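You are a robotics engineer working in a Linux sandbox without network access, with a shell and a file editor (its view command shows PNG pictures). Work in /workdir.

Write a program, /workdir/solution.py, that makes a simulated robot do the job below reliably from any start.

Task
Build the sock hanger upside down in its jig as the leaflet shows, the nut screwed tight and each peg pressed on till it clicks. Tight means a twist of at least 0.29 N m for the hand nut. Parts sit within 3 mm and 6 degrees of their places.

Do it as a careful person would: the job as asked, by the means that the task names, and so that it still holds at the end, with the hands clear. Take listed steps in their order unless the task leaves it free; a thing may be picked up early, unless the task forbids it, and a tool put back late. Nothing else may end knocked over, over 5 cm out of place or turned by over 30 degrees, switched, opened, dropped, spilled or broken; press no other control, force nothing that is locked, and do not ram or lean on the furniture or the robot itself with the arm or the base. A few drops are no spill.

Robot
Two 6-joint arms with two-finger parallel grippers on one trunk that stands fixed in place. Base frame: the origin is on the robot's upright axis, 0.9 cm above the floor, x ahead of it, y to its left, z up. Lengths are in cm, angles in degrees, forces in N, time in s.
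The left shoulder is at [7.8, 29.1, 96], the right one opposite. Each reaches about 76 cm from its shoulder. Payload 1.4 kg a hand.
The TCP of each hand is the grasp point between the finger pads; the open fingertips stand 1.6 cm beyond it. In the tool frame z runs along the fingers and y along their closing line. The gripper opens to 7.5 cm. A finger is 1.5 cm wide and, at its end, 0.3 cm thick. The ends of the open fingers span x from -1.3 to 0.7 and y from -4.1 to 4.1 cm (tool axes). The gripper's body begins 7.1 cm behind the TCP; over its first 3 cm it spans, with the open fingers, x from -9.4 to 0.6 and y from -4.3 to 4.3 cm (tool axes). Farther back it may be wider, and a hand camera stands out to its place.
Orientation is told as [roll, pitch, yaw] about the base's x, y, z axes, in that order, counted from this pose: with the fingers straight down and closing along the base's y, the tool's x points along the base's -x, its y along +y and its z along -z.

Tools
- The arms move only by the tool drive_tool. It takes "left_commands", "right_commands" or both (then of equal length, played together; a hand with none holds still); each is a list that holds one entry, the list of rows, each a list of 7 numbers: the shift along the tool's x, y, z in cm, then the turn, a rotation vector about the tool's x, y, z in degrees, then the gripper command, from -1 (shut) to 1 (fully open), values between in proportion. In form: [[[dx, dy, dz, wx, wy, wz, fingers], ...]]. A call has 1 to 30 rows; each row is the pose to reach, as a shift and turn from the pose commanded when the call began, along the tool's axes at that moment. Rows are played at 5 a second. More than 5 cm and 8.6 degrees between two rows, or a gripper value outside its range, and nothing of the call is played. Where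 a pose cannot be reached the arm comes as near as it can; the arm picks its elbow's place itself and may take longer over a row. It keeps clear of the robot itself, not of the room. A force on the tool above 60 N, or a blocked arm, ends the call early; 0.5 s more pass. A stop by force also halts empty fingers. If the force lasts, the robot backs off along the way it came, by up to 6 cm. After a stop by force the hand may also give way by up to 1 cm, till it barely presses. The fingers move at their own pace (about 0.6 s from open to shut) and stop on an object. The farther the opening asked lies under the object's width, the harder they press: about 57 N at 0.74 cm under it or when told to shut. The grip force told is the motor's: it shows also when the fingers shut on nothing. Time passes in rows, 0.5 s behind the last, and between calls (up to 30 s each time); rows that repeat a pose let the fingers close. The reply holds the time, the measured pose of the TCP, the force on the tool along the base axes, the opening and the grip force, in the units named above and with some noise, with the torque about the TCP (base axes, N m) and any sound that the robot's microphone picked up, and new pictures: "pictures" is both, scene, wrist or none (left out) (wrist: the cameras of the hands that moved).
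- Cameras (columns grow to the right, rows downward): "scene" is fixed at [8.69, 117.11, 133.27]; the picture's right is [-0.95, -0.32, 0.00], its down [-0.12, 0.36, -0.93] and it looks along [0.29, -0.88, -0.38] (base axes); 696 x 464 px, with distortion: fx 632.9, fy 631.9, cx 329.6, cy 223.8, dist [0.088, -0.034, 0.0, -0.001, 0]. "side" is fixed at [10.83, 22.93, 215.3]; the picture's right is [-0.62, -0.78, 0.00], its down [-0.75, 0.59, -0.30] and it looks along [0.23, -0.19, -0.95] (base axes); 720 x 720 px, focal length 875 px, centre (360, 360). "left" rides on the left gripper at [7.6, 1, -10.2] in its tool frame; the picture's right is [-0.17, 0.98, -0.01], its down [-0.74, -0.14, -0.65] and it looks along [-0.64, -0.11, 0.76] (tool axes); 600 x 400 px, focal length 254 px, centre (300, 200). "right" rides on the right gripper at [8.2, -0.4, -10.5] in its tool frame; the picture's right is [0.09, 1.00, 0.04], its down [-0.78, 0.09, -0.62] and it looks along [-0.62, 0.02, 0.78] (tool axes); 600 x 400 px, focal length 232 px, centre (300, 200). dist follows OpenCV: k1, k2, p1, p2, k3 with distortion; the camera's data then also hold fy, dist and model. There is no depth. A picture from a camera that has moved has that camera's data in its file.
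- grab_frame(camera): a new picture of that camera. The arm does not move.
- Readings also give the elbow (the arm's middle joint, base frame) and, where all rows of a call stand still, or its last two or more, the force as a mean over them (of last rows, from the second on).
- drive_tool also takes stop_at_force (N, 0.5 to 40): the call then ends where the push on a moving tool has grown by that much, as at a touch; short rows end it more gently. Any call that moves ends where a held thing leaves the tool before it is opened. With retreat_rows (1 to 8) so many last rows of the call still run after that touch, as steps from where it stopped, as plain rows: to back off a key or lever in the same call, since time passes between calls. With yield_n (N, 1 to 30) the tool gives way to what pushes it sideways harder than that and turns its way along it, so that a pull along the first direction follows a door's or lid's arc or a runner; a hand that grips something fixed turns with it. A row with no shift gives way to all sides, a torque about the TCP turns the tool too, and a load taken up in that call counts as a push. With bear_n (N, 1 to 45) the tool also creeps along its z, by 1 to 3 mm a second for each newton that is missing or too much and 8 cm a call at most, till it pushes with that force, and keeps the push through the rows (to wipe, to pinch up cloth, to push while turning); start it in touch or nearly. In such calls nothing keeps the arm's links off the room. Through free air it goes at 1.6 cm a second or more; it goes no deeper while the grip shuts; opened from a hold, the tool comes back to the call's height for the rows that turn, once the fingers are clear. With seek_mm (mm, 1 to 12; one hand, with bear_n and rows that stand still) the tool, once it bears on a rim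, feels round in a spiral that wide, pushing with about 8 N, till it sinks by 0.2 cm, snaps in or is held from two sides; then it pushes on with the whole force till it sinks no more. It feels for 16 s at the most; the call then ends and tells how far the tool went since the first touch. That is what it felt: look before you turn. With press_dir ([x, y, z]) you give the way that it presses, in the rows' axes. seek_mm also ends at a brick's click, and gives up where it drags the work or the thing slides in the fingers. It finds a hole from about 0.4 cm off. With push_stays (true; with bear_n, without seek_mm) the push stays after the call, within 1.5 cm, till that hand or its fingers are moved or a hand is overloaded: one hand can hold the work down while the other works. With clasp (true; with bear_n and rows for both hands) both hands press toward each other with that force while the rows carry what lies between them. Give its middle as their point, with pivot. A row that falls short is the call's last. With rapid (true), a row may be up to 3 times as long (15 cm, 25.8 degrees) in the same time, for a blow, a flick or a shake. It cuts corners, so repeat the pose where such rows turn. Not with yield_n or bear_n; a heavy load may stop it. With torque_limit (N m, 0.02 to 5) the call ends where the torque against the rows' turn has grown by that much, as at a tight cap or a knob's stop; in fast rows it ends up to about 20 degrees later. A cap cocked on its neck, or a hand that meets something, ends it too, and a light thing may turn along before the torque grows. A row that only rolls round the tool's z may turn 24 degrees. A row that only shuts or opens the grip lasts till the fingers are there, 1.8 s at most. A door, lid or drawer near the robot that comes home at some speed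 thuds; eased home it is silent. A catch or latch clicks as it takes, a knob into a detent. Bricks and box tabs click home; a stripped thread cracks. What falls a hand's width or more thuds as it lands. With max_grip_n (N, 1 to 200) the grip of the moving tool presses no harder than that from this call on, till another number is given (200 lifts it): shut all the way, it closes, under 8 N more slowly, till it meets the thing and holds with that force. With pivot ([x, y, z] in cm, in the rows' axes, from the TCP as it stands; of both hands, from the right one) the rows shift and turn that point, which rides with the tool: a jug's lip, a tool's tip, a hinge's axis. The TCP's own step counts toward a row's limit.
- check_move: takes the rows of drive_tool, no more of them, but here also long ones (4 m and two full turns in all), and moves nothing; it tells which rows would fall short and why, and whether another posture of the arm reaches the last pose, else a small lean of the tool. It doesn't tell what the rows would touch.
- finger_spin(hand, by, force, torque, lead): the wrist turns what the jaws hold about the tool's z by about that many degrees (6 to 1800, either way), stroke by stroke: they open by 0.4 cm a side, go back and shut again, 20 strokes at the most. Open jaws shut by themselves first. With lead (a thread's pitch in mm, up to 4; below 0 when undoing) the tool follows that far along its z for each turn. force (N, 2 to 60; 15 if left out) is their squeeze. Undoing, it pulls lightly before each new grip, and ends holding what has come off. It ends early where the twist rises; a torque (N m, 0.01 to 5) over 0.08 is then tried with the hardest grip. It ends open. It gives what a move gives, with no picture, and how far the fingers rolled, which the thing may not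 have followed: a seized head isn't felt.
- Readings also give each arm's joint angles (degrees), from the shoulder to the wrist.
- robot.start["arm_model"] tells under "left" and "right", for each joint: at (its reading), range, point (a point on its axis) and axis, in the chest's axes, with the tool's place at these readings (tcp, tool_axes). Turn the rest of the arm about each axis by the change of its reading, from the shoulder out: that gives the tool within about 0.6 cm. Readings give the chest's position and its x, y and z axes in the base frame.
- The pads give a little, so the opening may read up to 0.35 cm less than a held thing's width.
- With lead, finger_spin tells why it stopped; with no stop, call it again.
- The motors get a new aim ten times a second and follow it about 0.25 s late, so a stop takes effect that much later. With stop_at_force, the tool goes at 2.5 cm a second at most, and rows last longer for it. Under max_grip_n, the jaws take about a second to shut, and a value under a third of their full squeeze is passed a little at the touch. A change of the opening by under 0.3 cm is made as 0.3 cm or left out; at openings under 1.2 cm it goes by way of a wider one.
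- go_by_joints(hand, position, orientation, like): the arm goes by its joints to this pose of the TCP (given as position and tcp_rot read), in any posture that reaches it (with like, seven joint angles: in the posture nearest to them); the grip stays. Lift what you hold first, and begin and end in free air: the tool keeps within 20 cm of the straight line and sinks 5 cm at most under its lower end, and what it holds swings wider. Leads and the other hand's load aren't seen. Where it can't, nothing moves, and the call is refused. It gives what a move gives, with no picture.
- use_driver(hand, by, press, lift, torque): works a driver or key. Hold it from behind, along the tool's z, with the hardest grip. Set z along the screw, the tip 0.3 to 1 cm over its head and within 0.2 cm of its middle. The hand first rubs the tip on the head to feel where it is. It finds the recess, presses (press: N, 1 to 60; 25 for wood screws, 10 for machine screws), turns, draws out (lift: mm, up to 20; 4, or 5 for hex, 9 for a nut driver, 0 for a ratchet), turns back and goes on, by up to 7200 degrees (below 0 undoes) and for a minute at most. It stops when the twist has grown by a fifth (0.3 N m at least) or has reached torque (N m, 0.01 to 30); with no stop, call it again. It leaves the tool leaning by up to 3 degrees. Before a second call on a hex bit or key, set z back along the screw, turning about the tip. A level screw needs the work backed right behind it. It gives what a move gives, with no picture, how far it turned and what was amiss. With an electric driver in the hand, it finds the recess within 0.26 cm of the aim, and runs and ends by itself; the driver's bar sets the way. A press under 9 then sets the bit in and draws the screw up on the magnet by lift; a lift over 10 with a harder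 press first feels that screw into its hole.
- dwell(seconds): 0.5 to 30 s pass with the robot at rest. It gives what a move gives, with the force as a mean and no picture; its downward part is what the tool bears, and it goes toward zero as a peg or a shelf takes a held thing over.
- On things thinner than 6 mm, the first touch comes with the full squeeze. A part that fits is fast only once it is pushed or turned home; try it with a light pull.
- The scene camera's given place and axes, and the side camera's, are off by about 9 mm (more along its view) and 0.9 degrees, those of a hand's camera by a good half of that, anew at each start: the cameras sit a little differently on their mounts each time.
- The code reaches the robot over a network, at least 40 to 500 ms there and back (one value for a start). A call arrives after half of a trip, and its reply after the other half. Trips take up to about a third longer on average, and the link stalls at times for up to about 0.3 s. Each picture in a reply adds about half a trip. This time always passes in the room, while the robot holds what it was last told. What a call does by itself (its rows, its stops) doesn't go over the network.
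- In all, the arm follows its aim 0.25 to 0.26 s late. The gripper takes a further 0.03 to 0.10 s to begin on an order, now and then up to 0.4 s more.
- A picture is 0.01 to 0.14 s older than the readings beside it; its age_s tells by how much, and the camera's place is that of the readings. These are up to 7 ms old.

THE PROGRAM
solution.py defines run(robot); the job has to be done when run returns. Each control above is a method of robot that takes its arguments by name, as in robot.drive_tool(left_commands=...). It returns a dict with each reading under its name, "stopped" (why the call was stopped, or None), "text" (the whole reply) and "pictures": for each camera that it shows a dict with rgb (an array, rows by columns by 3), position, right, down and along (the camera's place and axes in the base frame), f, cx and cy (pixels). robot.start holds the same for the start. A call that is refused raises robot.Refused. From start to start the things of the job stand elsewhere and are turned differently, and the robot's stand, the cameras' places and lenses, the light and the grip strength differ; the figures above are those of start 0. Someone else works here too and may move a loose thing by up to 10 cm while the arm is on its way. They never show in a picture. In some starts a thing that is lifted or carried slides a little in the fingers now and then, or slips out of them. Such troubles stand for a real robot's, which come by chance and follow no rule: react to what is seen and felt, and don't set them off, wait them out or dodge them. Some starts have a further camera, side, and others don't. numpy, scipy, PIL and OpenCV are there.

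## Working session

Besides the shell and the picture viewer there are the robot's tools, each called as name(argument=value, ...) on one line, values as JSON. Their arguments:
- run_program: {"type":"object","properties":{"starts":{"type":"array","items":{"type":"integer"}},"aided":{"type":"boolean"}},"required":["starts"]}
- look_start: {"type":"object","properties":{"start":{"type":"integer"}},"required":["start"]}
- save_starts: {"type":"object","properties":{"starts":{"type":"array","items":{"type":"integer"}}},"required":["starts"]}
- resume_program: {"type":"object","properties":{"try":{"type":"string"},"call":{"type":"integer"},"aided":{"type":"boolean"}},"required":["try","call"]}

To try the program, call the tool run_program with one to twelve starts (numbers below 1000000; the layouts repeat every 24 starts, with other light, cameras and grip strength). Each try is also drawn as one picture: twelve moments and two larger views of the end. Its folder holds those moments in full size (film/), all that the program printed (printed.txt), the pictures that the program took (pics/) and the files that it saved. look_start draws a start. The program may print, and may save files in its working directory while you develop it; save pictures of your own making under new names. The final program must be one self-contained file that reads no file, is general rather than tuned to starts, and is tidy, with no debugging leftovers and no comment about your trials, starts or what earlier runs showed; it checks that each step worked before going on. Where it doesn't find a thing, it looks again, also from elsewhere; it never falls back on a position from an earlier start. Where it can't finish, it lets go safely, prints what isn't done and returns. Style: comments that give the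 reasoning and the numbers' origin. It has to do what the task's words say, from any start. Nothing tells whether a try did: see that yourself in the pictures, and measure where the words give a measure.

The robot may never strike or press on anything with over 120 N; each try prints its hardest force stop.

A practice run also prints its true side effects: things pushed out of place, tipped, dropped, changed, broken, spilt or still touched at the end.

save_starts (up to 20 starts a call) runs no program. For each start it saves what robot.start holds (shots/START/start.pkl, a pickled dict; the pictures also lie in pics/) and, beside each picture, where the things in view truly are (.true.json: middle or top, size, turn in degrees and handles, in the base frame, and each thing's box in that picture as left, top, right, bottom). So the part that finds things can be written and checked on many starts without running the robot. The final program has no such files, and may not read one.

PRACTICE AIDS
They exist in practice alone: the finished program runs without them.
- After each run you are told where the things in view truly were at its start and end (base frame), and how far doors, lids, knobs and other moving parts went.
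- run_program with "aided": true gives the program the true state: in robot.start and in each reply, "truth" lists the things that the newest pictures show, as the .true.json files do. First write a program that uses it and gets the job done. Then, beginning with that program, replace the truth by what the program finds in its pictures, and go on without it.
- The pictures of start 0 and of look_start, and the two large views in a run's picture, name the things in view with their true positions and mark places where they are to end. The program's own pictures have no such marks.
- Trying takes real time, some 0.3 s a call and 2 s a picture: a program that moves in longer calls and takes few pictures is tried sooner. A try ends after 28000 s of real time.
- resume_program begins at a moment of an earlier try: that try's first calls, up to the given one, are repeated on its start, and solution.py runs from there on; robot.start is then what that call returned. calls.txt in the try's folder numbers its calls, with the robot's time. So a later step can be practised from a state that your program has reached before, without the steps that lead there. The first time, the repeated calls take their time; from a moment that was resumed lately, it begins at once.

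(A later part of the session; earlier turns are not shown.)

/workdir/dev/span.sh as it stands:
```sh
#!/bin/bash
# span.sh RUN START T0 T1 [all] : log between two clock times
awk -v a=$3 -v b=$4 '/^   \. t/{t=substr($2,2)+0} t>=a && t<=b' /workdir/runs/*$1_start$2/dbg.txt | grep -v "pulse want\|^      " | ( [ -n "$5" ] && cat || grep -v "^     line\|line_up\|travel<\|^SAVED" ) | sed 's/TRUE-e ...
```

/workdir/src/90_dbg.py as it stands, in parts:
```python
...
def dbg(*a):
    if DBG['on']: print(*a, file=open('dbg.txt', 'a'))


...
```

```bash
cd /workdir; python dev/brief.py 035 10 | tail -12; for s in 6 13 8; do echo "== $s"; python dev/brief.py 035 $s | grep -v "CLEAR\|RAKE?" | cut -c1-130 | grep "!\|l.*l.*l.*C\|PRESS\|F$"; done; grep -h "  TIGHT" runs/035*/dbg.txt | sed 's/TRUE.*foot//'; grep -c "leant" runs/035*/dbg.txt
```

```text
 447 v266  teal l x-2.4 y0 t0 s0/0 (50,42) c1.8 seat |hlC
 476 v279  orange l x0.0 y0 t44 s0/0 (65,29) c0.9 seat |hlwC
 510 v289  dark r x0.0 y0 t44 s0/0 (47,-35) c1.4 seat |hlC
 548 v298  TIGHTEN left (0, 0.4, 0, 42) 47 -100 |oooooooooooooooT
 965 v314  yellow l x2.9 y0 t-12 s0/0 (52,26) c1.3 seat |hlsC
1014 v325  PRESS left (0, 1.5, 0, 24) 12 -51 |(25)
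1042 v327  yellow r x2.9 y180 t44 s0/0 (56,-18) c2.1 seat |hlshlslshlslshlslshlsls !the peg did not find its pin
1249 v356 !the right arm was held up
1255 v356 !the right arm was held up
1260 v356 !the right arm was held up
1265 v356 !the right arm was held up
1270 v356 !the right arm was held up
== 6
 471 v259  teal r x-2.4 y0 t44 s0/0 (44,24) c3.0 seat |hhllC
 511 v272  teal l x-2.4 y0 t44 s0/0 (61,34) c1.8 seat |hllC
 560 v282  teal l x-2.4 y180 t24 s0/0 (52,17) c1.4 seat |hlllC
 606 v293  teal r x-2.4 y180 t34 s0/0 (37,17) c2.7 seat |hllwC
1130 v341  yellow r x2.9 y0 t-24 s0/0 (56,-34) c2.2 seat |hhhls(13)C
1176 v355  yellow r x3.7 y0 t0 s0/0 (49,-39) c7.0 seat |hls !the peg is not on its stud
1233 v367  yellow r x2.9 y0 t-12 s0/0 (56,-34) c2.2 seat |hlslsls(16)C
1328 v386  yellow l x2.9 y0 t-12 s0/0 (42,19) c1.4 seat |hls(16)C
1400 v401  yellow l x2.9 y0 t-12 s0/0 (42,20) c1.4 seat |hhhlsC
1453 v414  PRESS right (0, 1.5, 0, 12) 138 -79 |(22)
1480 v416  blue l x2.9 y0 t-12 s0/0 (34,-11) c1.3 seat |hlslshhlls(16)C
1603 v444  blue l x2.9 y180 t44 s0/0 (66,29) c1.5 seat |hlslsC
1671 v461  blue r x2.9 y0 t-12 s0/0 (56,-22) c1.6 seat |hlslsC
== 13
 101 v203  blue r x2.9 y180 t34 s-10/0 (59,-4) c17.4 relay | !the peg is not where it was
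 327 v249  teal l x-2.4 y0 t34 s0/0 (41,25) c1.2 seat |hllC
 365 v259  teal l x-2.4 y0 t-24 s0/0 (28,15) c1.3 seat |hlC
 396 v268  teal l x-2.4 y0 t34 s0/0 (30,24) c1.8 seat |hlC
 432 v277  teal l x-2.4 y180 t24 s0/0 (52,32) c1.6 seat |hlC
 987 v324  yellow r x2.9 y0 t-12 s0/0 (42,-29) c1.0 seat |hllsC
1044 v336  PRESS right (0, 1.5, 0, 34) 68 -9 |(45)
1070 v338  yellow l x2.9 y0 t-12 s0/0 (30,3) c0.8 seat | !the peg sits oddly in the fingers
1110 v343  yellow l x2.9 y0 t-24 s0/0 (26,14) c1.0 seat |hhlshlslslsC
1182 v362  PRESS left (0, 1.5, 0, 12) 61 -114 |(35)
1207 v364  yellow r x2.9 y180 t44 s0/0 (50,-38) c1.6 seat |hlsC
1257 v375  PRESS right (0, 1.5, 0, 12) 145 -79 |(45)
1287 v377  yellow r x2.9 y180 t-12 s0/0 (44,-21) c9.3 relay | !the fingers do not get around the peg
1335 v385  yellow l x2.9 y0 t-12 s0/0 (26,16) c1.4 seat |hhhlslsC
1407 v414  PRESS left (0, 1.5, 0, 12) 68 -149 |(40)
1434 v416  blue l x2.9 y0 t-12 s0/0 (44,30) c1.8 seat |hhlsllsC
1506 v431  PRESS right (0, 1.5, 0, 42) 54 26 |(35)
1600 v445  PRESS left (0, 1.5, 0, 12) 75 -114 |(32)
1677 v457  blue r x2.9 y180 t44 s0/0 (69,-31) c2.3 seat |hlslshlshlslhlslshl !the peg did not find its pin
1814 v494  blue l x2.9 y180 t34 s0/0 (33,22) c2.1 seat |hlshlsC
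1900 v512  red l x2.9 y0 t-12 s0/0 (37,23) c1.4 seat |hlslslslshlsC
1991 v532  PRESS left (0, 1.5, 0, 24) 26 -93 |(35)
== 8
 379 v250  yellow r x2.6 y180 t24 s20/-15 (57,-19) c21.2 relay | !the peg is not where it was
 653 v291  teal r x-2.4 y0 t34 s0/0 (44,12) c1.6 seat |hllwC
 701 v302  teal r x-2.4 y0 t44 s-20/0 (68,-24) c6.6 seat |hllC
 740 v312  teal l x-2.4 y180 t44 s0/0 (54,6) c2.3 seat |hlC
 796 v326  teal r x-2.4 y180 t44 s0/0 (48,12) c2.0 seat | !the arm sits oddly in the fingers
 830 v332  teal r x0.6 y180 t34 s0/0 (48,12) c3.0 seat |hllhlwC
1337 v381  yellow r x2.9 y0 t-24 s0/0 (32,-30) c1.7 seat |hhlslslsC
1411 v397  PRESS right (0, 1.5, 0, 34) 40 5 |(22)
1438 v399  yellow r x2.9 y180 t44 s0/0 (54,-46) c2.2 seat | !the peg sits oddly in the fingers
1475 v405  yellow r x2.9 y180 t34 s0/0 (50,18) c2.8 seat |hls(28)C
1550 v426  yellow l x2.9 y0 t-12 s0/0 (43,10) c1.3 seat |hls(20)C
1634 v447  yellow l x2.9 y0 t-12 s0/0 (43,11) c1.4 seat |hls(16)C
1682 v457  blue r x2.9 y0 t-12 s0/0 (47,-50) c2.7 seat |hhhlsls !the peg is not on its stud
1768 v473  blue r x3.7 y0 t0 s0/0 (44,-45) c5.7 seat |hhls !the peg is not on its stud
1833 v486  blue l x2.9 y0 t-24 s-20/0 (36,-10) c4.7 seat |hls(18)C
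1884 v497  blue r x2.9 y0 t-24 s0/0 (32,-18) c1.4 seat |hlslsC
1952 v510  PRESS right (0, 1.5, 0, 34) 54 -37 |(32)
2021 v523  PRESS left (0, 1.5, 0, 24) 40 -107 |(25)
2051 v525  blue r x2.9 y180 t34 s0/0 (58,-41) c2.1 seat |hlsls(35)C
2147 v542  red l x2.9 y0 t-24 s0/0 (43,10) c1.4 seat |hlslsC
2213 v555  PRESS right (0, 1.5, 0, 24) 75 -30 |(35)
  TIGHT [ 0.03 -0.02  0.06]  [83.9, 86.5] [39. 48. 50. 70.]
  TIGHT [0.01 0.01 0.1 ]  [84.4, 87.1] [31. 37. 40. 56. 62.]
  TIGHT [0.05 0.01 0.1 ]  [83.8, 86.3] [34. 34. 37. 57. 70.]
  TIGHT [0.02 0.02 0.07]  [82.6, 85.1] [41. 43. 49. 72.]
runs/035_start10/dbg.txt:0
runs/035_start13/dbg.txt:0
runs/035_start6/dbg.txt:0
runs/035_start8/dbg.txt:0
```

```bash
cd /workdir && dev/span.sh 035 10 1060 1252 | grep -v "pulse\|lift<\| land \[.*lag" | cut -c1-150 | head -90
```

```text
 . t1060.8 r move<pick [52.65 -17.4 80.59] lag [-0.1 -1.8 -1. 1.2 0. 0.1] F [-0.5, -0.9, -6.0] gap 1.02 
 lifted gap 1.02 T [0.25 -0.53 0.07] tilt 93/93 foot [78.7, 80.5]
 . t1070.2 r move<thread [56.7 -0.62 87.59] lag [-0.3 1.8 -2.1 1.6 -1.1 0.9] F [-16.2, -3.0, -0.1] gap 1.02 
 hover [-0.14 0.02 1.24] T [0.34 -0.44 -0.11] tilt 2/1 foot [84.0, 89.3]
 . t1085.7 r sink [56.69 -0.39 87. ] lag [0.1 2.7 0.3 1.2 -3.2 0. ] F [6.0, 0.7, 5.9] gap 1.02 
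 land [-0.02 0.13 0.91] want [0. 0. 0.88] T [0.34 -0.45 0.03] tilt 1/2 foot [83.7, 89.0]
 . t1089.1 r sink [56.77 -0.56 86.75] lag [0.3 4.8 1.7 3. -8.5 0.3] F [-2.4, -1.6, 11.7] gap 1.02 
 sink [-0.02 0.14 0.76] T [0.43 -0.52 -0.02] tilt 2/4 foot [83.6, 88.9]
 . t1090.9 r move<thread [56.98 -0.69 87.42] lag [-0.1 -2.2 -2.4 2.3 -1.9 0.2] F [4.8, 1.9, -4.9] gap 1.02 
 . t1092.2 r move<thread [56.84 -0.46 87.46] lag [0.1 2.4 -3.5 3. -0.7 0.8] F [-16.7, -4.3, -0.9] gap 1.02 
 hover [-0.01 0.11 0.96] T [0.35 -0.5 -0.13] tilt 2/0 foot [83.7, 89.0]
 . t1103.7 r sink [56.74 -0.49 86.95] lag [0.1 2.7 0.2 1.1 -2.9 -0. ] F [-3.4, -2.4, 5.5] gap 1.02 
 land [-0.02 0.12 0.82] want [-0. -0.03 0.91] T [0.38 -0.55 -0.08] tilt 2/1 foot [83.6, 88.9]
 . t1106.9 r sink [56.75 -0.57 86.81] lag [0.4 4.8 1.7 3.1 -8.7 0.3] F [1.4, -1.6, 11.5] gap 1.02 
 sink [-0.01 0.13 0.79] T [0.37 -0.5 -0.05] tilt 2/3 foot [83.5, 88.8]
 . t1121.9 r sink [56.77 -0.66 86.98] lag [0.3 2.5 0.3 1.4 -3.7 0. ] F [-4.2, -3.0, 5.0] gap 1.02 
 land [-0.01 0.12 0.81] want [0. -0.05 0.86] T [0.38 -0.52 -0.07] tilt 3/4 foot [83.5, 88.8]
 . t1125.1 r sink [56.76 -0.81 86.68] lag [0.3 5.1 1.3 3.6 -8.6 0.3] F [1.5, -2.7, 11.6] gap 1.02 
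 sink [-0.01 0.13 0.77] T [0.39 -0.46 -0. ] tilt 5/6 foot [83.5, 88.8]
 . t1126.9 r move<thread [56.92 -0.91 87.35] lag [-0.1 -2.5 -2.2 2. -1.8 0.1] F [0.1, 0.0, -5.7] gap 1.02 
 . t1128.2 r move<thread [56.83 -0.46 87.41] lag [0.2 1.8 -2.1 2.3 -1. -0.8] F [-17.4, -3.7, -0.3] gap 1.02 
 hover [-0.01 0.08 0.95] T [0.37 -0.5 -0.12] tilt 2/0 foot [83.7, 89.0]
 . t1135.8 r sink [56.77 -0.49 86.91] lag [0.3 2.4 0.4 1.1 -3.9 0.2] F [7.0, -0.3, 6.9] gap 1.02 
 land [-0.02 0.13 0.82] want [0. -0.07 0.83] T [0.42 -0.56 -0.08] tilt 1/1 foot [83.5, 88.8]
 . t1139.0 r sink [56.75 -0.61 86.74] lag [0.4 4.9 1.6 2.9 -8.6 0.4] F [-3.8, -2.4, 11.1] gap 1.02 
 sink [-0.02 0.12 0.78] T [0.41 -0.5 -0.13] tilt 2/3 foot [83.5, 88.8]
 . t1155.5 r sink [56.67 -0.69 86.9 ] lag [0.1 2.6 0.3 1.5 -3.5 0.1] F [-2.6, -1.1, 6.0] gap 1.02 
 land [-0.02 0.11 0.81] want [0. -0.07 0.83] T [0.41 -0.51 -0.15] tilt 3/4 foot [83.5, 88.8]
 . t1158.7 r sink [56.67 -0.8 86.69] lag [0.3 5. 1.7 3.3 -8.4 0.3] F [2.3, -1.6, 12.5] gap 1.02 
 sink [-0.02 0.12 0.79] T [0.41 -0.57 -0.12] tilt 4/6 foot [83.4, 88.8]
 . t1160.4 r move<thread [56.77 -0.9 87.25] lag [-0.1 -2.7 -2.2 2.1 -2. 0.2] F [0.9, 0.8, -4.9] gap 1.02 
 . t1161.8 r move<thread [56.82 -0.49 87.4 ] lag [0.2 1.7 -2. 2.2 -1.1 0.8] F [-17.6, -4.4, 0.5] gap 1.02 
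 hover [0. 0.08 1. ] T [0.39 -0.59 -0.15] tilt 2/0 foot [83.6, 88.9]
 . t1176.9 r sink [56.7 -0.46 87.02] lag [0.2 2.7 0.5 1.1 -3.1 0.2] F [9.8, 0.3, 7.6] gap 1.02 
 land [-0.02 0.12 0.83] want [0.03 -0.07 0.83] T [0.4 -0.58 -0.19] tilt 2/1 foot [83.5, 88.8]
 . t1180.1 r sink [56.7 -0.58 86.7 ] lag [0.5 4.8 1.7 3.2 -8.7 0.3] F [4.7, -1.5, 11.4] gap 1.02 
 sink [-0.02 0.12 0.79] T [0.37 -0.53 -0.13] tilt 1/3 foot [83.5, 88.7]
 . t1196.7 r sink [56.61 -0.68 86.97] lag [0.2 2.4 0.7 1. -3.6 0.2] F [-8.0, -2.0, 5.7] gap 1.02 
 land [-0.02 0.08 0.85] want [0.03 -0.09 0.83] T [0.38 -0.51 -0.2 ] tilt 2/4 foot [83.5, 88.8]
 . t1199.9 r sink [56.59 -0.81 86.66] lag [0.4 5.1 1.5 3.3 -8.4 0.1] F [0.9, -2.3, 12.5] gap 1.02 
 sink [-0.03 0.11 0.8 ] T [0.39 -0.56 -0.13] tilt 4/6 foot [83.4, 88.8]
 . t1201.7 r move<thread [56.68 -0.85 87.23] lag [-0.1 -2.6 -2.3 2.3 -2.1 0.1] F [1.0, 0.7, -6.0] gap 1.02 
 . t1203.0 r move<thread [56.74 -0.52 87.33] lag [0.1 2.1 -3. 3. -0.8 0.8] F [-17.5, -3.4, -1.5] gap 1.02 
 hover [-0.02 0.06 0.98] T [0.37 -0.54 -0.23] tilt 3/0 foot [83.6, 88.9]
 . t1215.7 r sink [56.7 -0.6 86.91] lag [0.3 2.5 0.3 1.3 -4. 0.2] F [-9.3, -3.1, 5.9] gap 1.02 
 land [-0.01 0.1 0.85] want [0.03 -0.09 0.83] T [0.39 -0.49 -0.2 ] tilt 1/1 foot [83.5, 88.7]
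 . t1218.8 r sink [56.7 -0.7 86.71] lag [0.4 4.9 1.5 3.2 -8.8 0.3] F [-0.7, -0.7, 10.4] gap 1.02 
 sink [-0. 0.1 0.81] T [0.37 -0.51 -0.15] tilt 2/3 foot [83.4, 88.7]
 . t1232.9 r sink [56.68 -0.75 86.93] lag [0.2 2.6 0.5 1.1 -3.4 0.1] F [-5.7, -2.2, 6.1] gap 1.02 
 land [-0.01 0.08 0.83] want [0.03 -0.09 0.84] T [0.41 -0.56 -0.17] tilt 2/4 foot [83.4, 88.7]
 . t1236.1 r sink [56.67 -0.83 86.61] lag [0.3 4.9 1.6 3.4 -8.6 0.3] F [0.1, -1.1, 13.3] gap 1.02 
 sink [-0.01 0.1 0.78] T [0.4 -0.51 -0.21] tilt 4/6 foot [83.4, 88.7]
 . t1237.9 r move<thread [56.77 -0.89 87.17] lag [-0.2 -2.9 -1.8 1.8 -1.9 0.2] F [0.4, 0.8, -6.5] gap 1.02 
SETBACK the peg did not find its pin
 . t1238.8 r relax<recover<persist [56.76 -0.91 87.08] lag [-0.2 -0.6 -0.6 0.1 0.2 0. ] F [2.9, 0.1, -1.3] gap 1.02 
 . t1240.4 r move<recover [56.67 -0.98 87.99] lag [-0.4 -4.1 -4.1 4.4 2.1 -0.1] F [1.2, 2.1, -11.0] gap 1.02 
 ARRIVED off by [5.18 2.24 10.94] tight 0.0
SETBACK the right arm was held up
 . t1251.2 r relax<recover<persist [44.29 25.78 91.08] lag [0.1 -0.6 -0.4 0.9 -0.3 -0. ] F [0.3, -1.2, -0.7] gap 1.02 
```

```bash
cd /workdir && f(){ dev/span.sh 035 $1 $2 $3 | grep -v "^ \. " | sed 's/T \[[^]]*\]//; s/want \[[^]]*\]//' | cut -c1-110; echo; }; f 6 1195 1222;  f 8 1700 1760; f 8 1790 1822; f 13 1700 1800
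```

```text
 hover [-0.14 -0.02 1.3 ]  tilt 1/0 foot [84.3, 89.6]
 land [0.03 0.13 0.93]   tilt 3/2 foot [83.8, 89.2]
 sink [0.04 0.25 0.58]  tilt 4/3 foot [83.8, 89.2]
 press 9 [-1.6, -0.4, 10.1] [-0.05 -0.02 -0.01] False
 press 10 [-1.7, 0.0, 10.5] [-0.08 -0.03 -0.07] False
 press 11 [-0.8, 0.3, 11.7] [-0.11 -0.01 -0.15] False
 press 13 [-0.4, 0.6, 12.4] [-0.1 0.01 -0.19] False
 press 14 [2.0, 0.5, 13.0] [-0.11 -0.01 -0.25] False
 press 16 [0.8, -0.5, 14.5] [-0.16 -0.01 -0.34] False
 press 18 [-2.2, -0.5, 18.6] [-0.15 -0.06 -0.42] False
 press 20 [-2.7, -0.4, 19.0] [-0.21 -0.12 -0.64] False
 press 22 [0.1, 0.1, 21.2] [-0.27 -0.07 -0.76] False
 press 25 [1.7, 0.1, 22.7] [-0.32 -0.09 -0.99] False
 pressed [0.03 0.16 0.94] level 0.93  tilt 3/3 foot [83.8, 89.2]
SETBACK the peg is not on its stud

 lifted gap 1.03  tilt 93/92 foot [76.7, 78.6]
 hover [-0.08 -0.58 1. ]  tilt 1/1 foot [82.7, 87.9]
 hover [0.09 -0.45 1.31]  tilt 2/2 foot [83.0, 88.2]
 hover [0.03 -0.35 1.32]  tilt 2/2 foot [83.0, 88.3]
 land [0.03 0.12 0.98]   tilt 2/2 foot [82.7, 87.9]
 sink [0.17 0.08 0.99]  tilt 2/3 foot [82.6, 87.9]
 land [0.14 0.2 0.98]   tilt 2/3 foot [82.6, 87.9]
 sink [0.24 0.25 0.63]  tilt 2/3 foot [82.6, 87.9]
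 press 9 [7.9, 6.9, 8.0] [0.02 -0.01 0.02] False
 press 10 [5.3, 4.4, 9.9] [0.02 0.01 0.02] False
 press 11 [3.2, 2.8, 10.8] [-0.01 0.04 -0.03] False
 press 13 [5.4, 6.5, 11.5] [0.01 0.03 -0.05] False
 press 14 [-0.5, -0.4, 13.3] [-0.05 0.05 -0.2 ] False
 press 16 [-0.6, -0.9, 15.2] [-0.04 0.05 -0.27] False
 press 18 [1.0, 1.0, 17.2] [-0.04 0.07 -0.34] False
 press 20 [1.2, 0.1, 18.2] [-0.1 0.03 -0.6 ] False
 press 22 [1.5, -0.4, 21.8] [-0.12 0.05 -0.7 ] False
 press 25 [-0.8, 0.0, 22.9] [-0.16 0.1 -0.85] False
 pressed [0.26 0.21 1. ] level 0.98  tilt 3/4 foot [82.6, 87.9]
SETBACK the peg is not on its stud

 hover [-0.18 -0.37 1.48]  tilt 3/2 foot [83.2, 88.5]
 hover [0.02 -0.24 1.49]  tilt 3/2 foot [83.3, 88.5]
 land [0.17 0.23 0.94]   tilt 3/3 foot [82.6, 87.9]
 sink [0.08 0.34 0.66]  tilt 4/3 foot [82.6, 87.9]
 press 9 [3.4, 1.7, 8.9] [-0.02 -0.01 -0.01] False
 press 10 [6.5, 0.7, 7.1] [-0.05 0.03 -0.04] False
 press 11 [4.4, 1.1, 10.0] [-0.07 0.02 -0.08] False
 press 13 [2.4, 1.3, 11.9] [-0.09 0.03 -0.18] False
 press 14 [4.5, -0.5, 12.0] [-0.11 0.03 -0.22] False
 press 16 [4.6, 0.7, 13.9] [-0.12 0.04 -0.31] False
 press 18 [3.8, 0.7, 15.2] [-0.21 0.01 -0.5 ] False
 press 20 [0.5, -0.5, 18.1] [-0.26 0.04 -0.61] False
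 press 22 [7.3, 0.9, 19.8] [-0.28 0.02 -0.72] False
 pressed [0.18 0.38 0.98] level 0.94  tilt 4/3 foot [82.6, 87.9]
SETBACK the peg is not on its stud

 hover [0.02 0.35 1.48]  tilt 9/1 foot [84.6, 90.4]
 land [0.03 0.27 1.09]   tilt 8/2 foot [84.5, 90.3]
 sink [0.07 0.27 1. ]  tilt 6/3 foot [84.5, 90.2]
 land [-0.07 0.03 1.12]   tilt 6/4 foot [84.5, 90.2]
 sink [-0.04 0.04 1. ]  tilt 4/5 foot [84.5, 90.2]
 hover [-0.07 -0.33 1.42]  tilt 9/0 foot [84.9, 90.7]
 land [-0.15 -0.08 1.07]   tilt 8/2 foot [84.5, 90.3]
 sink [-0.14 -0.06 0.97]  tilt 6/4 foot [84.5, 90.2]
 hover [-0.05 -0.34 1.39]  tilt 11/1 foot [84.9, 90.7]
 land [-0.07 0.08 1.08]   tilt 9/1 foot [84.5, 90.3]
 sink [-0.05 0.1 1. ]  tilt 8/2 foot [84.5, 90.3]
 land [-0.49 -0.7 0.14]   tilt 10/1 foot [83.5, 89.3]
 hover [0.23 -0.22 1.73]  tilt 10/0 foot [85.0, 90.8]
 land [0.06 -0.08 1.08]   tilt 8/1 foot [84.5, 90.3]
 sink [0.08 -0.07 1. ]  tilt 7/3 foot [84.5, 90.3]
 land [0.08 -0.05 1.08]   tilt 6/4 foot [84.5, 90.2]
 sink [0.07 -0.03 1. ]  tilt 4/6 foot [84.5, 90.2]
 hover [-0.01 0.2 1.85]  tilt 11/0 foot [85.2, 91.0]
 land [-0.29 -0.54 0.1 ]   tilt 12/2 foot [83.5, 89.4]
SETBACK the peg did not find its pin
```

```bash
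cd /workdir && python - <<'EOF'
import re,glob
for f in sorted(glob.glob('runs/02[578]*/dbg.txt')+glob.glob('runs/03[45]*/dbg.txt')):
    kind=None;last=None;z=None;out=[];pend=None
    for l in open(f):
        if l.startswith('PICK'): kind=l.split()[1]; last=None
        if l.startswith('STOCK'): top=.91*float(l.split()[1])
        m=re.match(r'  (land|sink|hover) \[([^]]*)\]',l)
        if m and kind=='peg':
            v=list(map(float,m.group(2).split()))
            if m.group(1)=='hover':
                if pend: out.append('%.2f>%.2f(h%.1f)'%(*pend,v[2]-top)); pend=None
                last=None
            else: last=v
        m=re.match(r'   \. t\S+ \w (\S+) \[([^]]*)\]',l)
        if m:
            zz=float(m.group(2).split()[2])
            if m.group(1).startswith('move<thread') and last: pend=(top+1-last[2],zz-z)
            last=None; z=zz
    if out: print(f[5:-8],' '.join(out))
EOF
```

```text
025_start1 0.91>0.68(h0.4) 0.51>0.14(h0.6) 0.45>0.27(h0.5) 0.59>0.65(h0.7) 0.41>0.26(h0.5) 0.56>0.29(h0.5) 0.55>0.32(h0.6) 0.50>0.33(h0.6) 0.46>0.58(h0.6) 0.36>0.20(h0.6) 1.05>0.61(h0.3) 0.99>1.22(h0.1) 0.80>0.90(h0.4)
025_start3 1.00>1.18(h0.8)
027_start1 0.70>0.46(h0.7)
028_start1 1.09>0.62(h0.5) 1.06>0.63(h0.4) 0.69>0.32(h0.8) 1.07>0.66(h0.2) 1.08>0.71(h0.3) 1.01>0.64(h0.4) 1.04>0.89(h0.7) 1.02>0.88(h0.6) 1.08>0.66(h0.4) 1.11>0.81(h0.5) 1.08>0.78(h0.5) 1.10>0.74(h0.3) 1.08>0.80(h0.4) 0.91>0.52(h0.2)
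028_start12 2.78>2.85(h0.6) 2.84>2.92(h0.5) 2.82>2.92(h0.5) 2.87>2.75(h0.3) 3.54>3.58(h0.8) 3.01>3.27(h1.0) 2.47>3.00(h1.2)
028_start2 1.04>0.54(h0.5) 1.03>0.48(h0.2)
028_start4 0.92>1.12(h0.6) 0.84>0.63(h0.9) 0.67>0.74(h0.8) 0.65>0.56(h0.8) 0.88>0.92(h0.7) 0.82>0.44(h0.6) 0.95>0.57(h0.5) 0.96>0.72(h0.6) 0.94>0.74(h0.7) 0.70>0.39(h0.4) 1.11>1.27(h1.2) 0.88>1.47(h1.3) 1.10>1.51(h0.3) 1.09>1.31(h0.3) 1.07>1.18(h0.2) 1.07>1.23(h0.2) 0.95>1.31(h0.6) 1.06>1.00(h0.5) 1.05>1.02(h0.6) 1.12>0.96(h0.7) 1.03>0.79(h0.5) 1.10>0.98(h0.5) 0.78>0.48(h0.7) 0.80>0.51(h0.7) 0.77>0.42(h0.8)
034_start12 1.79>0.47(h-0.7) 1.78>0.50(h-0.7) 1.77>0.54(h-0.1) 1.77>0.68(h-0.5)
034_start7 1.79>0.47(h-0.4) 1.71>1.33(h-0.1)
035_start10 1.12>0.67(h0.1) 1.11>0.67(h0.1) 1.09>0.56(h0.1) 1.08>0.57(h0.1)
035_start13 0.86>1.26(h0.5) 0.93>0.37(h0.5) 0.96>0.41(h0.5) 1.79>2.13(h0.8) 0.93>0.49(h0.9) 1.83>2.06(h0.6) 0.73>0.36(h0.9) 0.81>1.06(h1.2)
035_start6 0.78>0.76(h1.1)
```

```bash
cd /workdir && cat src/35_estimator.py; sed -n '/^class Fit/,$p' src/30_vision.py
```

```text
# ---------------------------------------------------------------------------
# The estimator: one Kalman filter over the errors of both arms and their
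# cameras, the kit's size, and the pose of every thing. Each picture improves
# all of them, so the arms calibrate themselves while they work.
# ---------------------------------------------------------------------------

class ArmModel:
    """Where an arm's tool and camera truly are, given its motors' readings."""

    MOUNT, CAMERA, JOINTS, STRAY = slice(0, 6), slice(6, 12), slice(12, 34), slice(28, 34)
    # Standard deviations, after the robot's description and a calibration of its arms.
    DEVIATIONS = np.array([0.4, 0.4, 0.4, 0.6, 0.6, 0.3,  # the mount's shift and tilt
                           0.5, 0.5, 0.5, 0.45, 0.45, 0.45,  # the camera's shift and turn on its bracket
                           0.7, 0.7, 0.7, 2.8, 2.8, 2.8,  # the joints' zeros
                           0.3, 0.3, 0.4, 0.3,  # the sag of shoulder, elbow and two wrist joints
                           0.07, 0.04, 0.04, 0.07, 0.07, 0.07,  # the gears' play, apart from its usual size
                           0.11, 0.07, 0.07, 0.14, 0.15, 0.13])  # what strays anew with each move
    USUAL_PLAY = np.array([0.15, 0.03, 0.03, 0.06, 0.12, 0.08])

    def __init__(self, side, camera_on_tool, slot):
        self.side, self.bracket, self.slot = side, camera_on_tool, slot
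        self.errors = np.concatenate([np.zeros(22), self.USUAL_PLAY, np.zeros(6)])
        self.joints = np.zeros(6)
        self.lag = np.zeros(6)  # at which end of its play each gear stands, -1 to 1
        self.refresh()

    @staticmethod
    def terms(joints, lag, stray=np.ones(6)):
        """How the joints' errors add to their angles. Links sag by how far they stand out from the upright."""
        _, shoulder, elbow, pitch, swivel, _ = joints * RAD
        hand = shoulder + elbow + pitch
        sag = np.diag([0, math.sin(shoulder), math.cos(shoulder + elbow), math.tanh(2.5 * math.cos(hand)),
                       math.tanh(3 * math.sin(hand) * math.sin(swivel)), 0])
        return np.hstack([np.eye(6), sag[:, 1:5], -np.diag(lag), np.diag(stray)])

    def refresh(self):
        shift, spin = self.errors[self.MOUNT].reshape(2, 3)
        self.mount = nudged(pose(MOUNT[self.side]), shift, spin) @ pose(-MOUNT[self.side])
        self.links = self.joints + self.terms(self.joints, self.lag) @ self.errors[self.JOINTS]
        self.pose = self.mount @ chain(self.side, self.links)[0]
        self.camera_on_tool = nudged(self.bracket, *self.errors[self.CAMERA].reshape(2, 3))
        self.camera = self.pose @ self.camera_on_tool

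    def links_for(self, tools):
        """The true joint angles that put the tool at a pose."""
        return solve_joints(self.side, inverse(self.mount) @ tools)

    def joints_for(self, links):
        """The motor angles that take the joints from where they are to these true angles."""
        step = links - self.links
        lag = np.where(np.abs(step) > 0.05, np.sign(step), self.lag)
        return links - self.terms(links, lag, np.exp(-np.abs(step) / 3)) @ self.errors[self.JOINTS]


def doubt(shift, spin, axes=np.eye(3)):
    """The covariance of a pose, from standard deviations along and about some axes."""
    root = np.kron(np.eye(2), axes) * np.concatenate([shift * np.ones(3), spin * np.ones(3)])
    return root @ root.T


def carried(point, pivot):
    """Shift and turn at point that follow from a shift and a turn at pivot."""
    out = np.eye(6)
    out[:3, 3:] = -cross_matrix(point - pivot) * RAD
    return out


class Estimator:
    def __init__(self):
        self.scale = 1.0
        self.covariance = np.array([[0.04**2]])  # sizes differ "by some percent"
        self.arms, self.things, self.spare_slots = [], [], []

    def grow(self, deviations):
        first = len(self.covariance)
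        self.covariance = np.pad(self.covariance, (0, len(deviations)))
        slot = np.arange(first, first + len(deviations))
        self.covariance[slot, slot] = np.square(deviations)
        return slot

    def add_arm(self, side, camera_on_tool):
        self.arms.append(ArmModel(side, camera_on_tool, self.grow(ArmModel.DEVIATIONS)))
        return self.arms[-1]

    def arm_moved(self, arm, joints):
        """New readings: the stray errors are forgotten by how far the joints went or turned back."""
        step = joints - arm.joints
        lag = np.clip(arm.lag + step / 0.17, -1, 1)
        kept = np.exp(-np.abs(step) / 3 - np.abs(lag - arm.lag) / 4 - np.abs(step).max() / 20)
        slot = arm.slot[arm.STRAY]
        self.covariance[slot, :] *= kept[:, None]
        self.covariance[:, slot] *= kept
        self.covariance[slot, slot] += (1 - kept**2) * arm.DEVIATIONS[arm.STRAY]**2
        arm.errors[arm.STRAY] *= kept
        # No model is exact, so a little of all else is forgotten too.
        self.covariance[arm.slot, arm.slot] += (1 - kept.min()) * (0.01 * arm.DEVIATIONS)**2
        self.covariance[0, 0] += (1 - kept.min()) * 0.0003**2
        arm.joints, arm.lag = joints, lag
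        arm.refresh()

    def put(self, thing, covariance, on=None):
        """Enter a thing anew, with this doubt of its pose on top of the doubt of what it rests on."""
        if thing not in self.things:
            thing.slot = self.spare_slots.pop() if self.spare_slots else self.grow(np.zeros(6))
            self.things.append(thing)
        self.covariance[thing.slot, :] = self.covariance[:, thing.slot] = 0
        if on is not None:
            link = np.zeros((6, len(self.covariance)))
            link[:, on.slot] = carried(thing.position, on.position)
            link[:3, 0] = (thing.position - on.position) / self.scale * (1 if thing.mounted else Z)
            shared = link @ self.covariance
            self.covariance[thing.slot, :], self.covariance[:, thing.slot] = shared, shared.T
            self.covariance[np.ix_(thing.slot, thing.slot)] = shared @ link.T
        self.loosen(thing, covariance)

    def loosen(self, thing, covariance):
        self.covariance[np.ix_(thing.slot, thing.slot)] += covariance

    def loosen_together(self, things, pivot, covariance):
        slots = np.concatenate([thing.slot for thing in things])
        link = np.vstack([carried(thing.position, pivot) for thing in things])
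        self.covariance[np.ix_(slots, slots)] += link @ covariance @ link.T

    def forget(self, thing):
        self.things.remove(thing)
        self.spare_slots.append(thing.slot)
        thing.slot = None

    def link(self, arm, thing):
        """How the errors of the state show as a thing's shift, turn and size before an arm's camera."""
        out = np.zeros((7, len(self.covariance)))
        at, tool = thing.position, np.kron(np.eye(2), arm.pose[:3, :3])
        out[6, 0] = thing.scales
        out[:6, arm.slot[arm.CAMERA]] = -carried(at, arm.camera[:3, 3]) @ tool
        if thing.slot is not None:
            out[:6, thing.slot] = np.eye(6) if thing.holder is None else np.kron(np.eye(2), thing.holder.pose[:3, :3])
        for model, sign in ((arm, -1), (thing.holder, 1)):
            if model is not None:
                by_joint = jacobian(model.side, model.joints, at) @ model.terms(model.joints, model.lag)
                out[:6, model.slot[model.MOUNT]] += sign * carried(at, MOUNT[model.side])
                out[:6, model.slot[model.JOINTS]] += sign * by_joint
        return out

    def fit(self, arm, picture, thing, others, slack=np.zeros((6, 6)), guess=()):
        """Fit a thing without believing the result yet; slack widens the search, guess shifts its start."""
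        picture.pose = arm.camera
        link = self.link(arm, thing)
        prior = link @ self.covariance @ link.T + np.pad(slack, (0, 1))
        eye, sizes = picture.pose[:3, 3], {True: self.scale, False: 1.0}
        middle = apply(thing.pose, thing.shape.middle * sizes[thing.scales]) - eye
        near = []
        for other in others:
            offset = apply(other.pose, other.shape.middle * sizes[other.scales]) - eye
            foot = middle * np.clip(offset @ middle / (middle @ middle), 0, 1)
            if other is not thing and norm(offset - foot) < 1.1 * (other.shape.radius + thing.shape.radius) + 1:
                near.append(other)
        return Fit(picture, thing, self.scale, prior, near, thing.tints.get(arm.side), guess)

    def believe(self, arm, fit, scatter):
        """The Kalman update with a fit's evidence, in information form; scatter weakens the evidence."""
        thing, link = fit.thing, self.link(arm, fit.thing)
        shared = self.covariance @ link.T
        gain = shared @ np.linalg.inv(scatter * np.eye(7) + fit.information @ link @ shared)
        change = gain @ fit.pull
        self.covariance -= gain @ fit.information @ shared.T
        self.covariance = (self.covariance + self.covariance.T) / 2
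        self.scale += change[0]
        for model in self.arms:
            model.errors += change[model.slot]
            model.refresh()
        for other in self.things:
            other.frame = nudged(other.frame, change[other.slot[:3]], change[other.slot[3:]])
        fit.picture.pose = arm.camera
        if thing.material in COLOURS and len(fit.inside) > 10:
            hue, saturation, _ = hsv(fit.picture.sample(fit.inside[None]))
            usual = COLOURS[thing.material][0]
            seen = np.array([usual + np.median(angle_gap(hue, usual)), np.median(saturation)])
            thing.tints[arm.side] = 0.7 * thing.tints.get(arm.side, seen) + 0.3 * seen


class Fit:
    """A thing's model pulled onto the edges in a picture.

    The unknowns are seven: shift, turn and change of size, with the covariance prior. The result is
    their best value (change), the picture's own evidence on them (information, pull), and the share
    of the expected outline that was really found (support). Merit also counts the inner edges, and how closely.
    """

    STEP = 0.5  # pixels between the samples across an edge

    def __init__(self, picture, thing, scale, prior, others, tint, guess):
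        self.picture, self.thing, self.tint = picture, thing, tint
        self.start, self.size = thing.pose, scale if thing.scales else 1.0
        self.others = [(other.shape, inverse(other.pose), scale if other.scales else 1.0) for other in others]
        self.stiffness = np.linalg.inv(prior + 1e-9 * np.eye(7))
        self.change = np.append(guess, np.zeros(7 - len(guess)))
        self.support = self.merit = self.outline = self.surprise = self.shown = 0.0
        if not self.choose_edges(False):
            return
        slopes = self.edge_geometry()[2]
        doubt = np.sqrt(np.median(((slopes @ prior) * slopes).sum(1)))
        if doubt > 1.2:
            self.slide(min(3 * doubt + 1, 30))
        for reach in (6, 4, 3, 2, 1.5) if doubt > 1.2 else (3.5, 2, 1.5):
            if not self.choose_edges(reach <= 2):
                self.support = self.merit = 0.0
                return
            self.settle(reach)
        self.surprise = math.sqrt(self.change @ self.stiffness @ self.change)

    @property
    def pose(self):
        return nudged(self.start, self.change[:3], self.change[3:6])

    def choose_edges(self, with_folds):
        """Pick the edge samples that the camera sees; tells whether there are enough of them."""
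        shape, frame, size, picture = self.thing.shape, self.pose, self.size + self.change[6], self.picture
        camera = picture.pose[:3, 3]
        eye = apply(inverse(frame), camera) / size
        sight = unit(eye - shape.points)
        facing_a, facing_b = (shape.face_a * sight).sum(1), (shape.face_b * sight).sum(1)
        outer = (facing_a > 0) != (facing_b > 0)
        inner = (np.minimum(facing_a, facing_b) > 0.2) & (shape.is_sharp | shape.is_rim) & with_folds
        chosen = np.flatnonzero(outer | inner)
        whole = shape.lengths[outer].sum()
        chosen = chosen[picture.contains(apply(frame, shape.points[chosen] * size))]
        points, outer = shape.points[chosen], outer[chosen]
        across = np.cross(shape.tangents[chosen], sight[chosen])
        pixel = norm(eye - points) / picture.focal[0]
        spans = shape.lengths[chosen] * norm(across) / pixel
        across = unit(across)
        across *= np.where(((shape.face_a + shape.face_b)[chosen] * across).sum(1) < 0, -1, 1)[:, None]
        beside = across * 1.5 * pixel[:, None]
        seen = ~shape.hides(eye, points + 0.2 * beside * outer[:, None])
        # An outline with more of the same thing behind it is only a fold, without a change of colour.
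        border = outer & ~shape.hides(eye, eye + 3 * (points + beside - eye))
        whole -= shape.lengths[chosen][outer & ~(seen & border)].sum()
        seen &= border | with_folds
        probes = apply(frame, np.vstack([points + beside, points - beside]) * size)
        probes += 0.25 * unit(camera - probes)  # what the thing rests on doesn't hide it
        for other, into, other_size in self.others:
            covered = other.hides(apply(into, camera) / other_size, apply(into, probes) / other_size)
            seen &= ~covered.reshape(2, -1).any(0)
        self.points, self.across, self.border = points[seen], across[seen], border[seen]
        self.tangents, self.spans = shape.tangents[chosen][seen], np.minimum(spans[seen], 12)
        self.outline = self.spans[self.border].sum()
        self.shown = shape.lengths[chosen][seen & border].sum() / max(whole, 1e-6)
        return self.border.sum() >= 8 and self.outline > 15

    def edge_geometry(self):
        """The samples' pixels, outward normals, and motion along those per unit of each unknown."""
        picture, frame = self.picture, self.pose
        levers = self.points @ frame[:3, :3].T * (self.size + self.change[6])
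        world = frame[:3, 3] + levers
        pixels, depth = picture.project(world)
        along = picture.project(world + 0.01 * self.tangents @ frame[:3, :3].T)[0] - pixels
        outward = picture.project(world + 0.01 * self.across @ frame[:3, :3].T)[0] - pixels
        normals = unit(along[:, ::-1] * (1, -1))
        normals *= np.where((normals * outward).sum(1) < 0, -1, 1)[:, None]
        local = np.column_stack([normals * picture.focal, -(normals * (pixels - picture.centre)).sum(1)])
        by_shift = local / depth[:, None] @ picture.pose[:3, :3].T
        by_size = (by_shift * levers).sum(1) / self.size
        return pixels, normals, np.column_stack([by_shift, np.cross(levers, by_shift) * RAD, by_size])

    def edge_scores(self, pixels, normals, reach):
        """Along each normal: offsets, the contrast there, and how much it looks like this thing's edge."""
        pad = 4
        count = int(reach / self.STEP) + pad
        offsets = np.arange(-count, count + 1) * self.STEP
        lines = pixels[:, None] + offsets[:, None] * normals[:, None]
        aside = normals[:, None, ::-1] * (0.8, -0.8)
        colours = sum(self.picture.sample(lines + k * aside) for k in (-1, 0, 1)) / 3
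        contrast = norm(colours[:, pad + 1:1 - pad] - colours[:, pad - 1:-1 - pad])
        like = likeness(colours, self.thing.material, self.tint)
        inside, outside = like[:, :-2 * pad], like[:, 2 * pad:]
        fitting = np.where(self.border[:, None], ramp(inside - outside, 0.05, 0.5), np.maximum(inside, outside))
        return offsets[pad:-pad], contrast, fitting * contrast / (contrast + 12)

    def slide(self, reach):
        """Try every shift in the picture's plane: the way out of a poor first guess."""
        pixels, normals, slopes = self.edge_geometry()
        offsets, _, scores = self.edge_scores(pixels, normals, reach + 1)
        scores = ndimage.gaussian_filter1d(ndimage.maximum_filter1d(scores, 3, 1), 1.5, 1)
        grid = np.arange(-int(reach), int(reach) + 1)
        shifts = np.array(list(itertools.product(grid, grid)))
        shifts = shifts[norm(shifts) <= reach]
        columns = np.round((shifts @ normals.T - offsets[0]) / self.STEP).astype(int)
        totals = scores[np.arange(len(normals)), columns] @ self.spans * (1 - 0.2 * (norm(shifts) / reach)**2)
        wanted = normals @ shifts[totals.argmax()]
        self.change += np.linalg.solve(slopes.T @ slopes / len(slopes) + self.stiffness, slopes.T @ wanted / len(slopes))

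    def settle(self, reach):
        """Find the best edge within reach of each sample and move the model there, ignoring strays."""
        pixels, normals, slopes = self.edge_geometry()
        offsets, contrast, scores = self.edge_scores(pixels, normals, reach + 1.5)
        rows = np.arange(len(pixels))[:, None]
        peaks = contrast >= ndimage.maximum_filter1d(contrast, 3, 1)
        scores = scores * peaks * (np.abs(offsets) <= reach) * (1 - 0.4 * (offsets / reach)**2)
        best = np.clip(scores.argmax(1), 3, len(offsets) - 4)[:, None]
        window = best + np.arange(-3, 4)
        mass = np.maximum(contrast[rows, window] - 0.6 * contrast[rows, best], 1e-6)
        misses = (mass * offsets[window]).sum(1) / mass.sum(1)
        found = ramp(scores[rows, best][:, 0], 0.08, 0.35)
        # Neighbouring samples err alike, so an edge counts once in 5 pixels, at 0.45 pixels of scatter.
        weights = found * self.spans / 5 / 0.45**2 * np.where(self.border, 1.0, 0.5)
        weights *= min(1, 600 / self.spans.sum())
        # Three further unknowns take up what no pose explains: blur that fattens the outline, and a shift.
        design = np.column_stack([slopes, self.border, normals])
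        wanted = misses + slopes @ self.change
        fattening = 0.25 if self.thing.holder is None or self.thing.slot is None else 1.0  # a held part errs alike each time
        loose = np.diag([0.0] * 7 + [1 / fattening**2, 1 / 0.12**2, 1 / 0.12**2])
        held = loose + np.pad(self.stiffness, (0, 3))
        left = misses
        for width in (reach, 0.6 * reach, 0.4 * reach):
            trust = weights / (1 + (left / width)**2)**2
            normal, right = design.T @ (design * trust[:, None]), design.T @ (trust * wanted)
            solution = np.linalg.solve(normal + held, right)
            left = wanted - design @ solution
        self.change = solution[:7]
        share = normal[:7, 7:] @ np.linalg.inv((normal + loose)[7:, 7:])
        self.information, self.pull = normal[:7, :7] - share @ normal[7:, :7], right[:7] - share @ right[7:]
        hits = (found > 0.4) & (np.abs(left) < 1.0)
        # A long part fits along its sides anywhere, so the direction with the least outline has its own say.
        spans = self.spans * self.border
        weakest = spans * (normals @ np.linalg.eigh(normals.T @ (normals * spans[:, None]))[1][:, 0])**2
        self.support = min(spans @ hits / self.outline, (weakest @ hits + 1) / (weakest.sum() + 2) + 0.35)
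        self.merit = (found * np.exp(-(left / 0.8)**2)) @ self.spans / self.spans.sum()
        self.inside = (pixels - 2.5 * normals)[self.border & hits]
        self.dbg = (pixels, normals, misses, left, found, trust, hits)  #DBG
        self.dbg2 = (wanted, design)  #DBG
```

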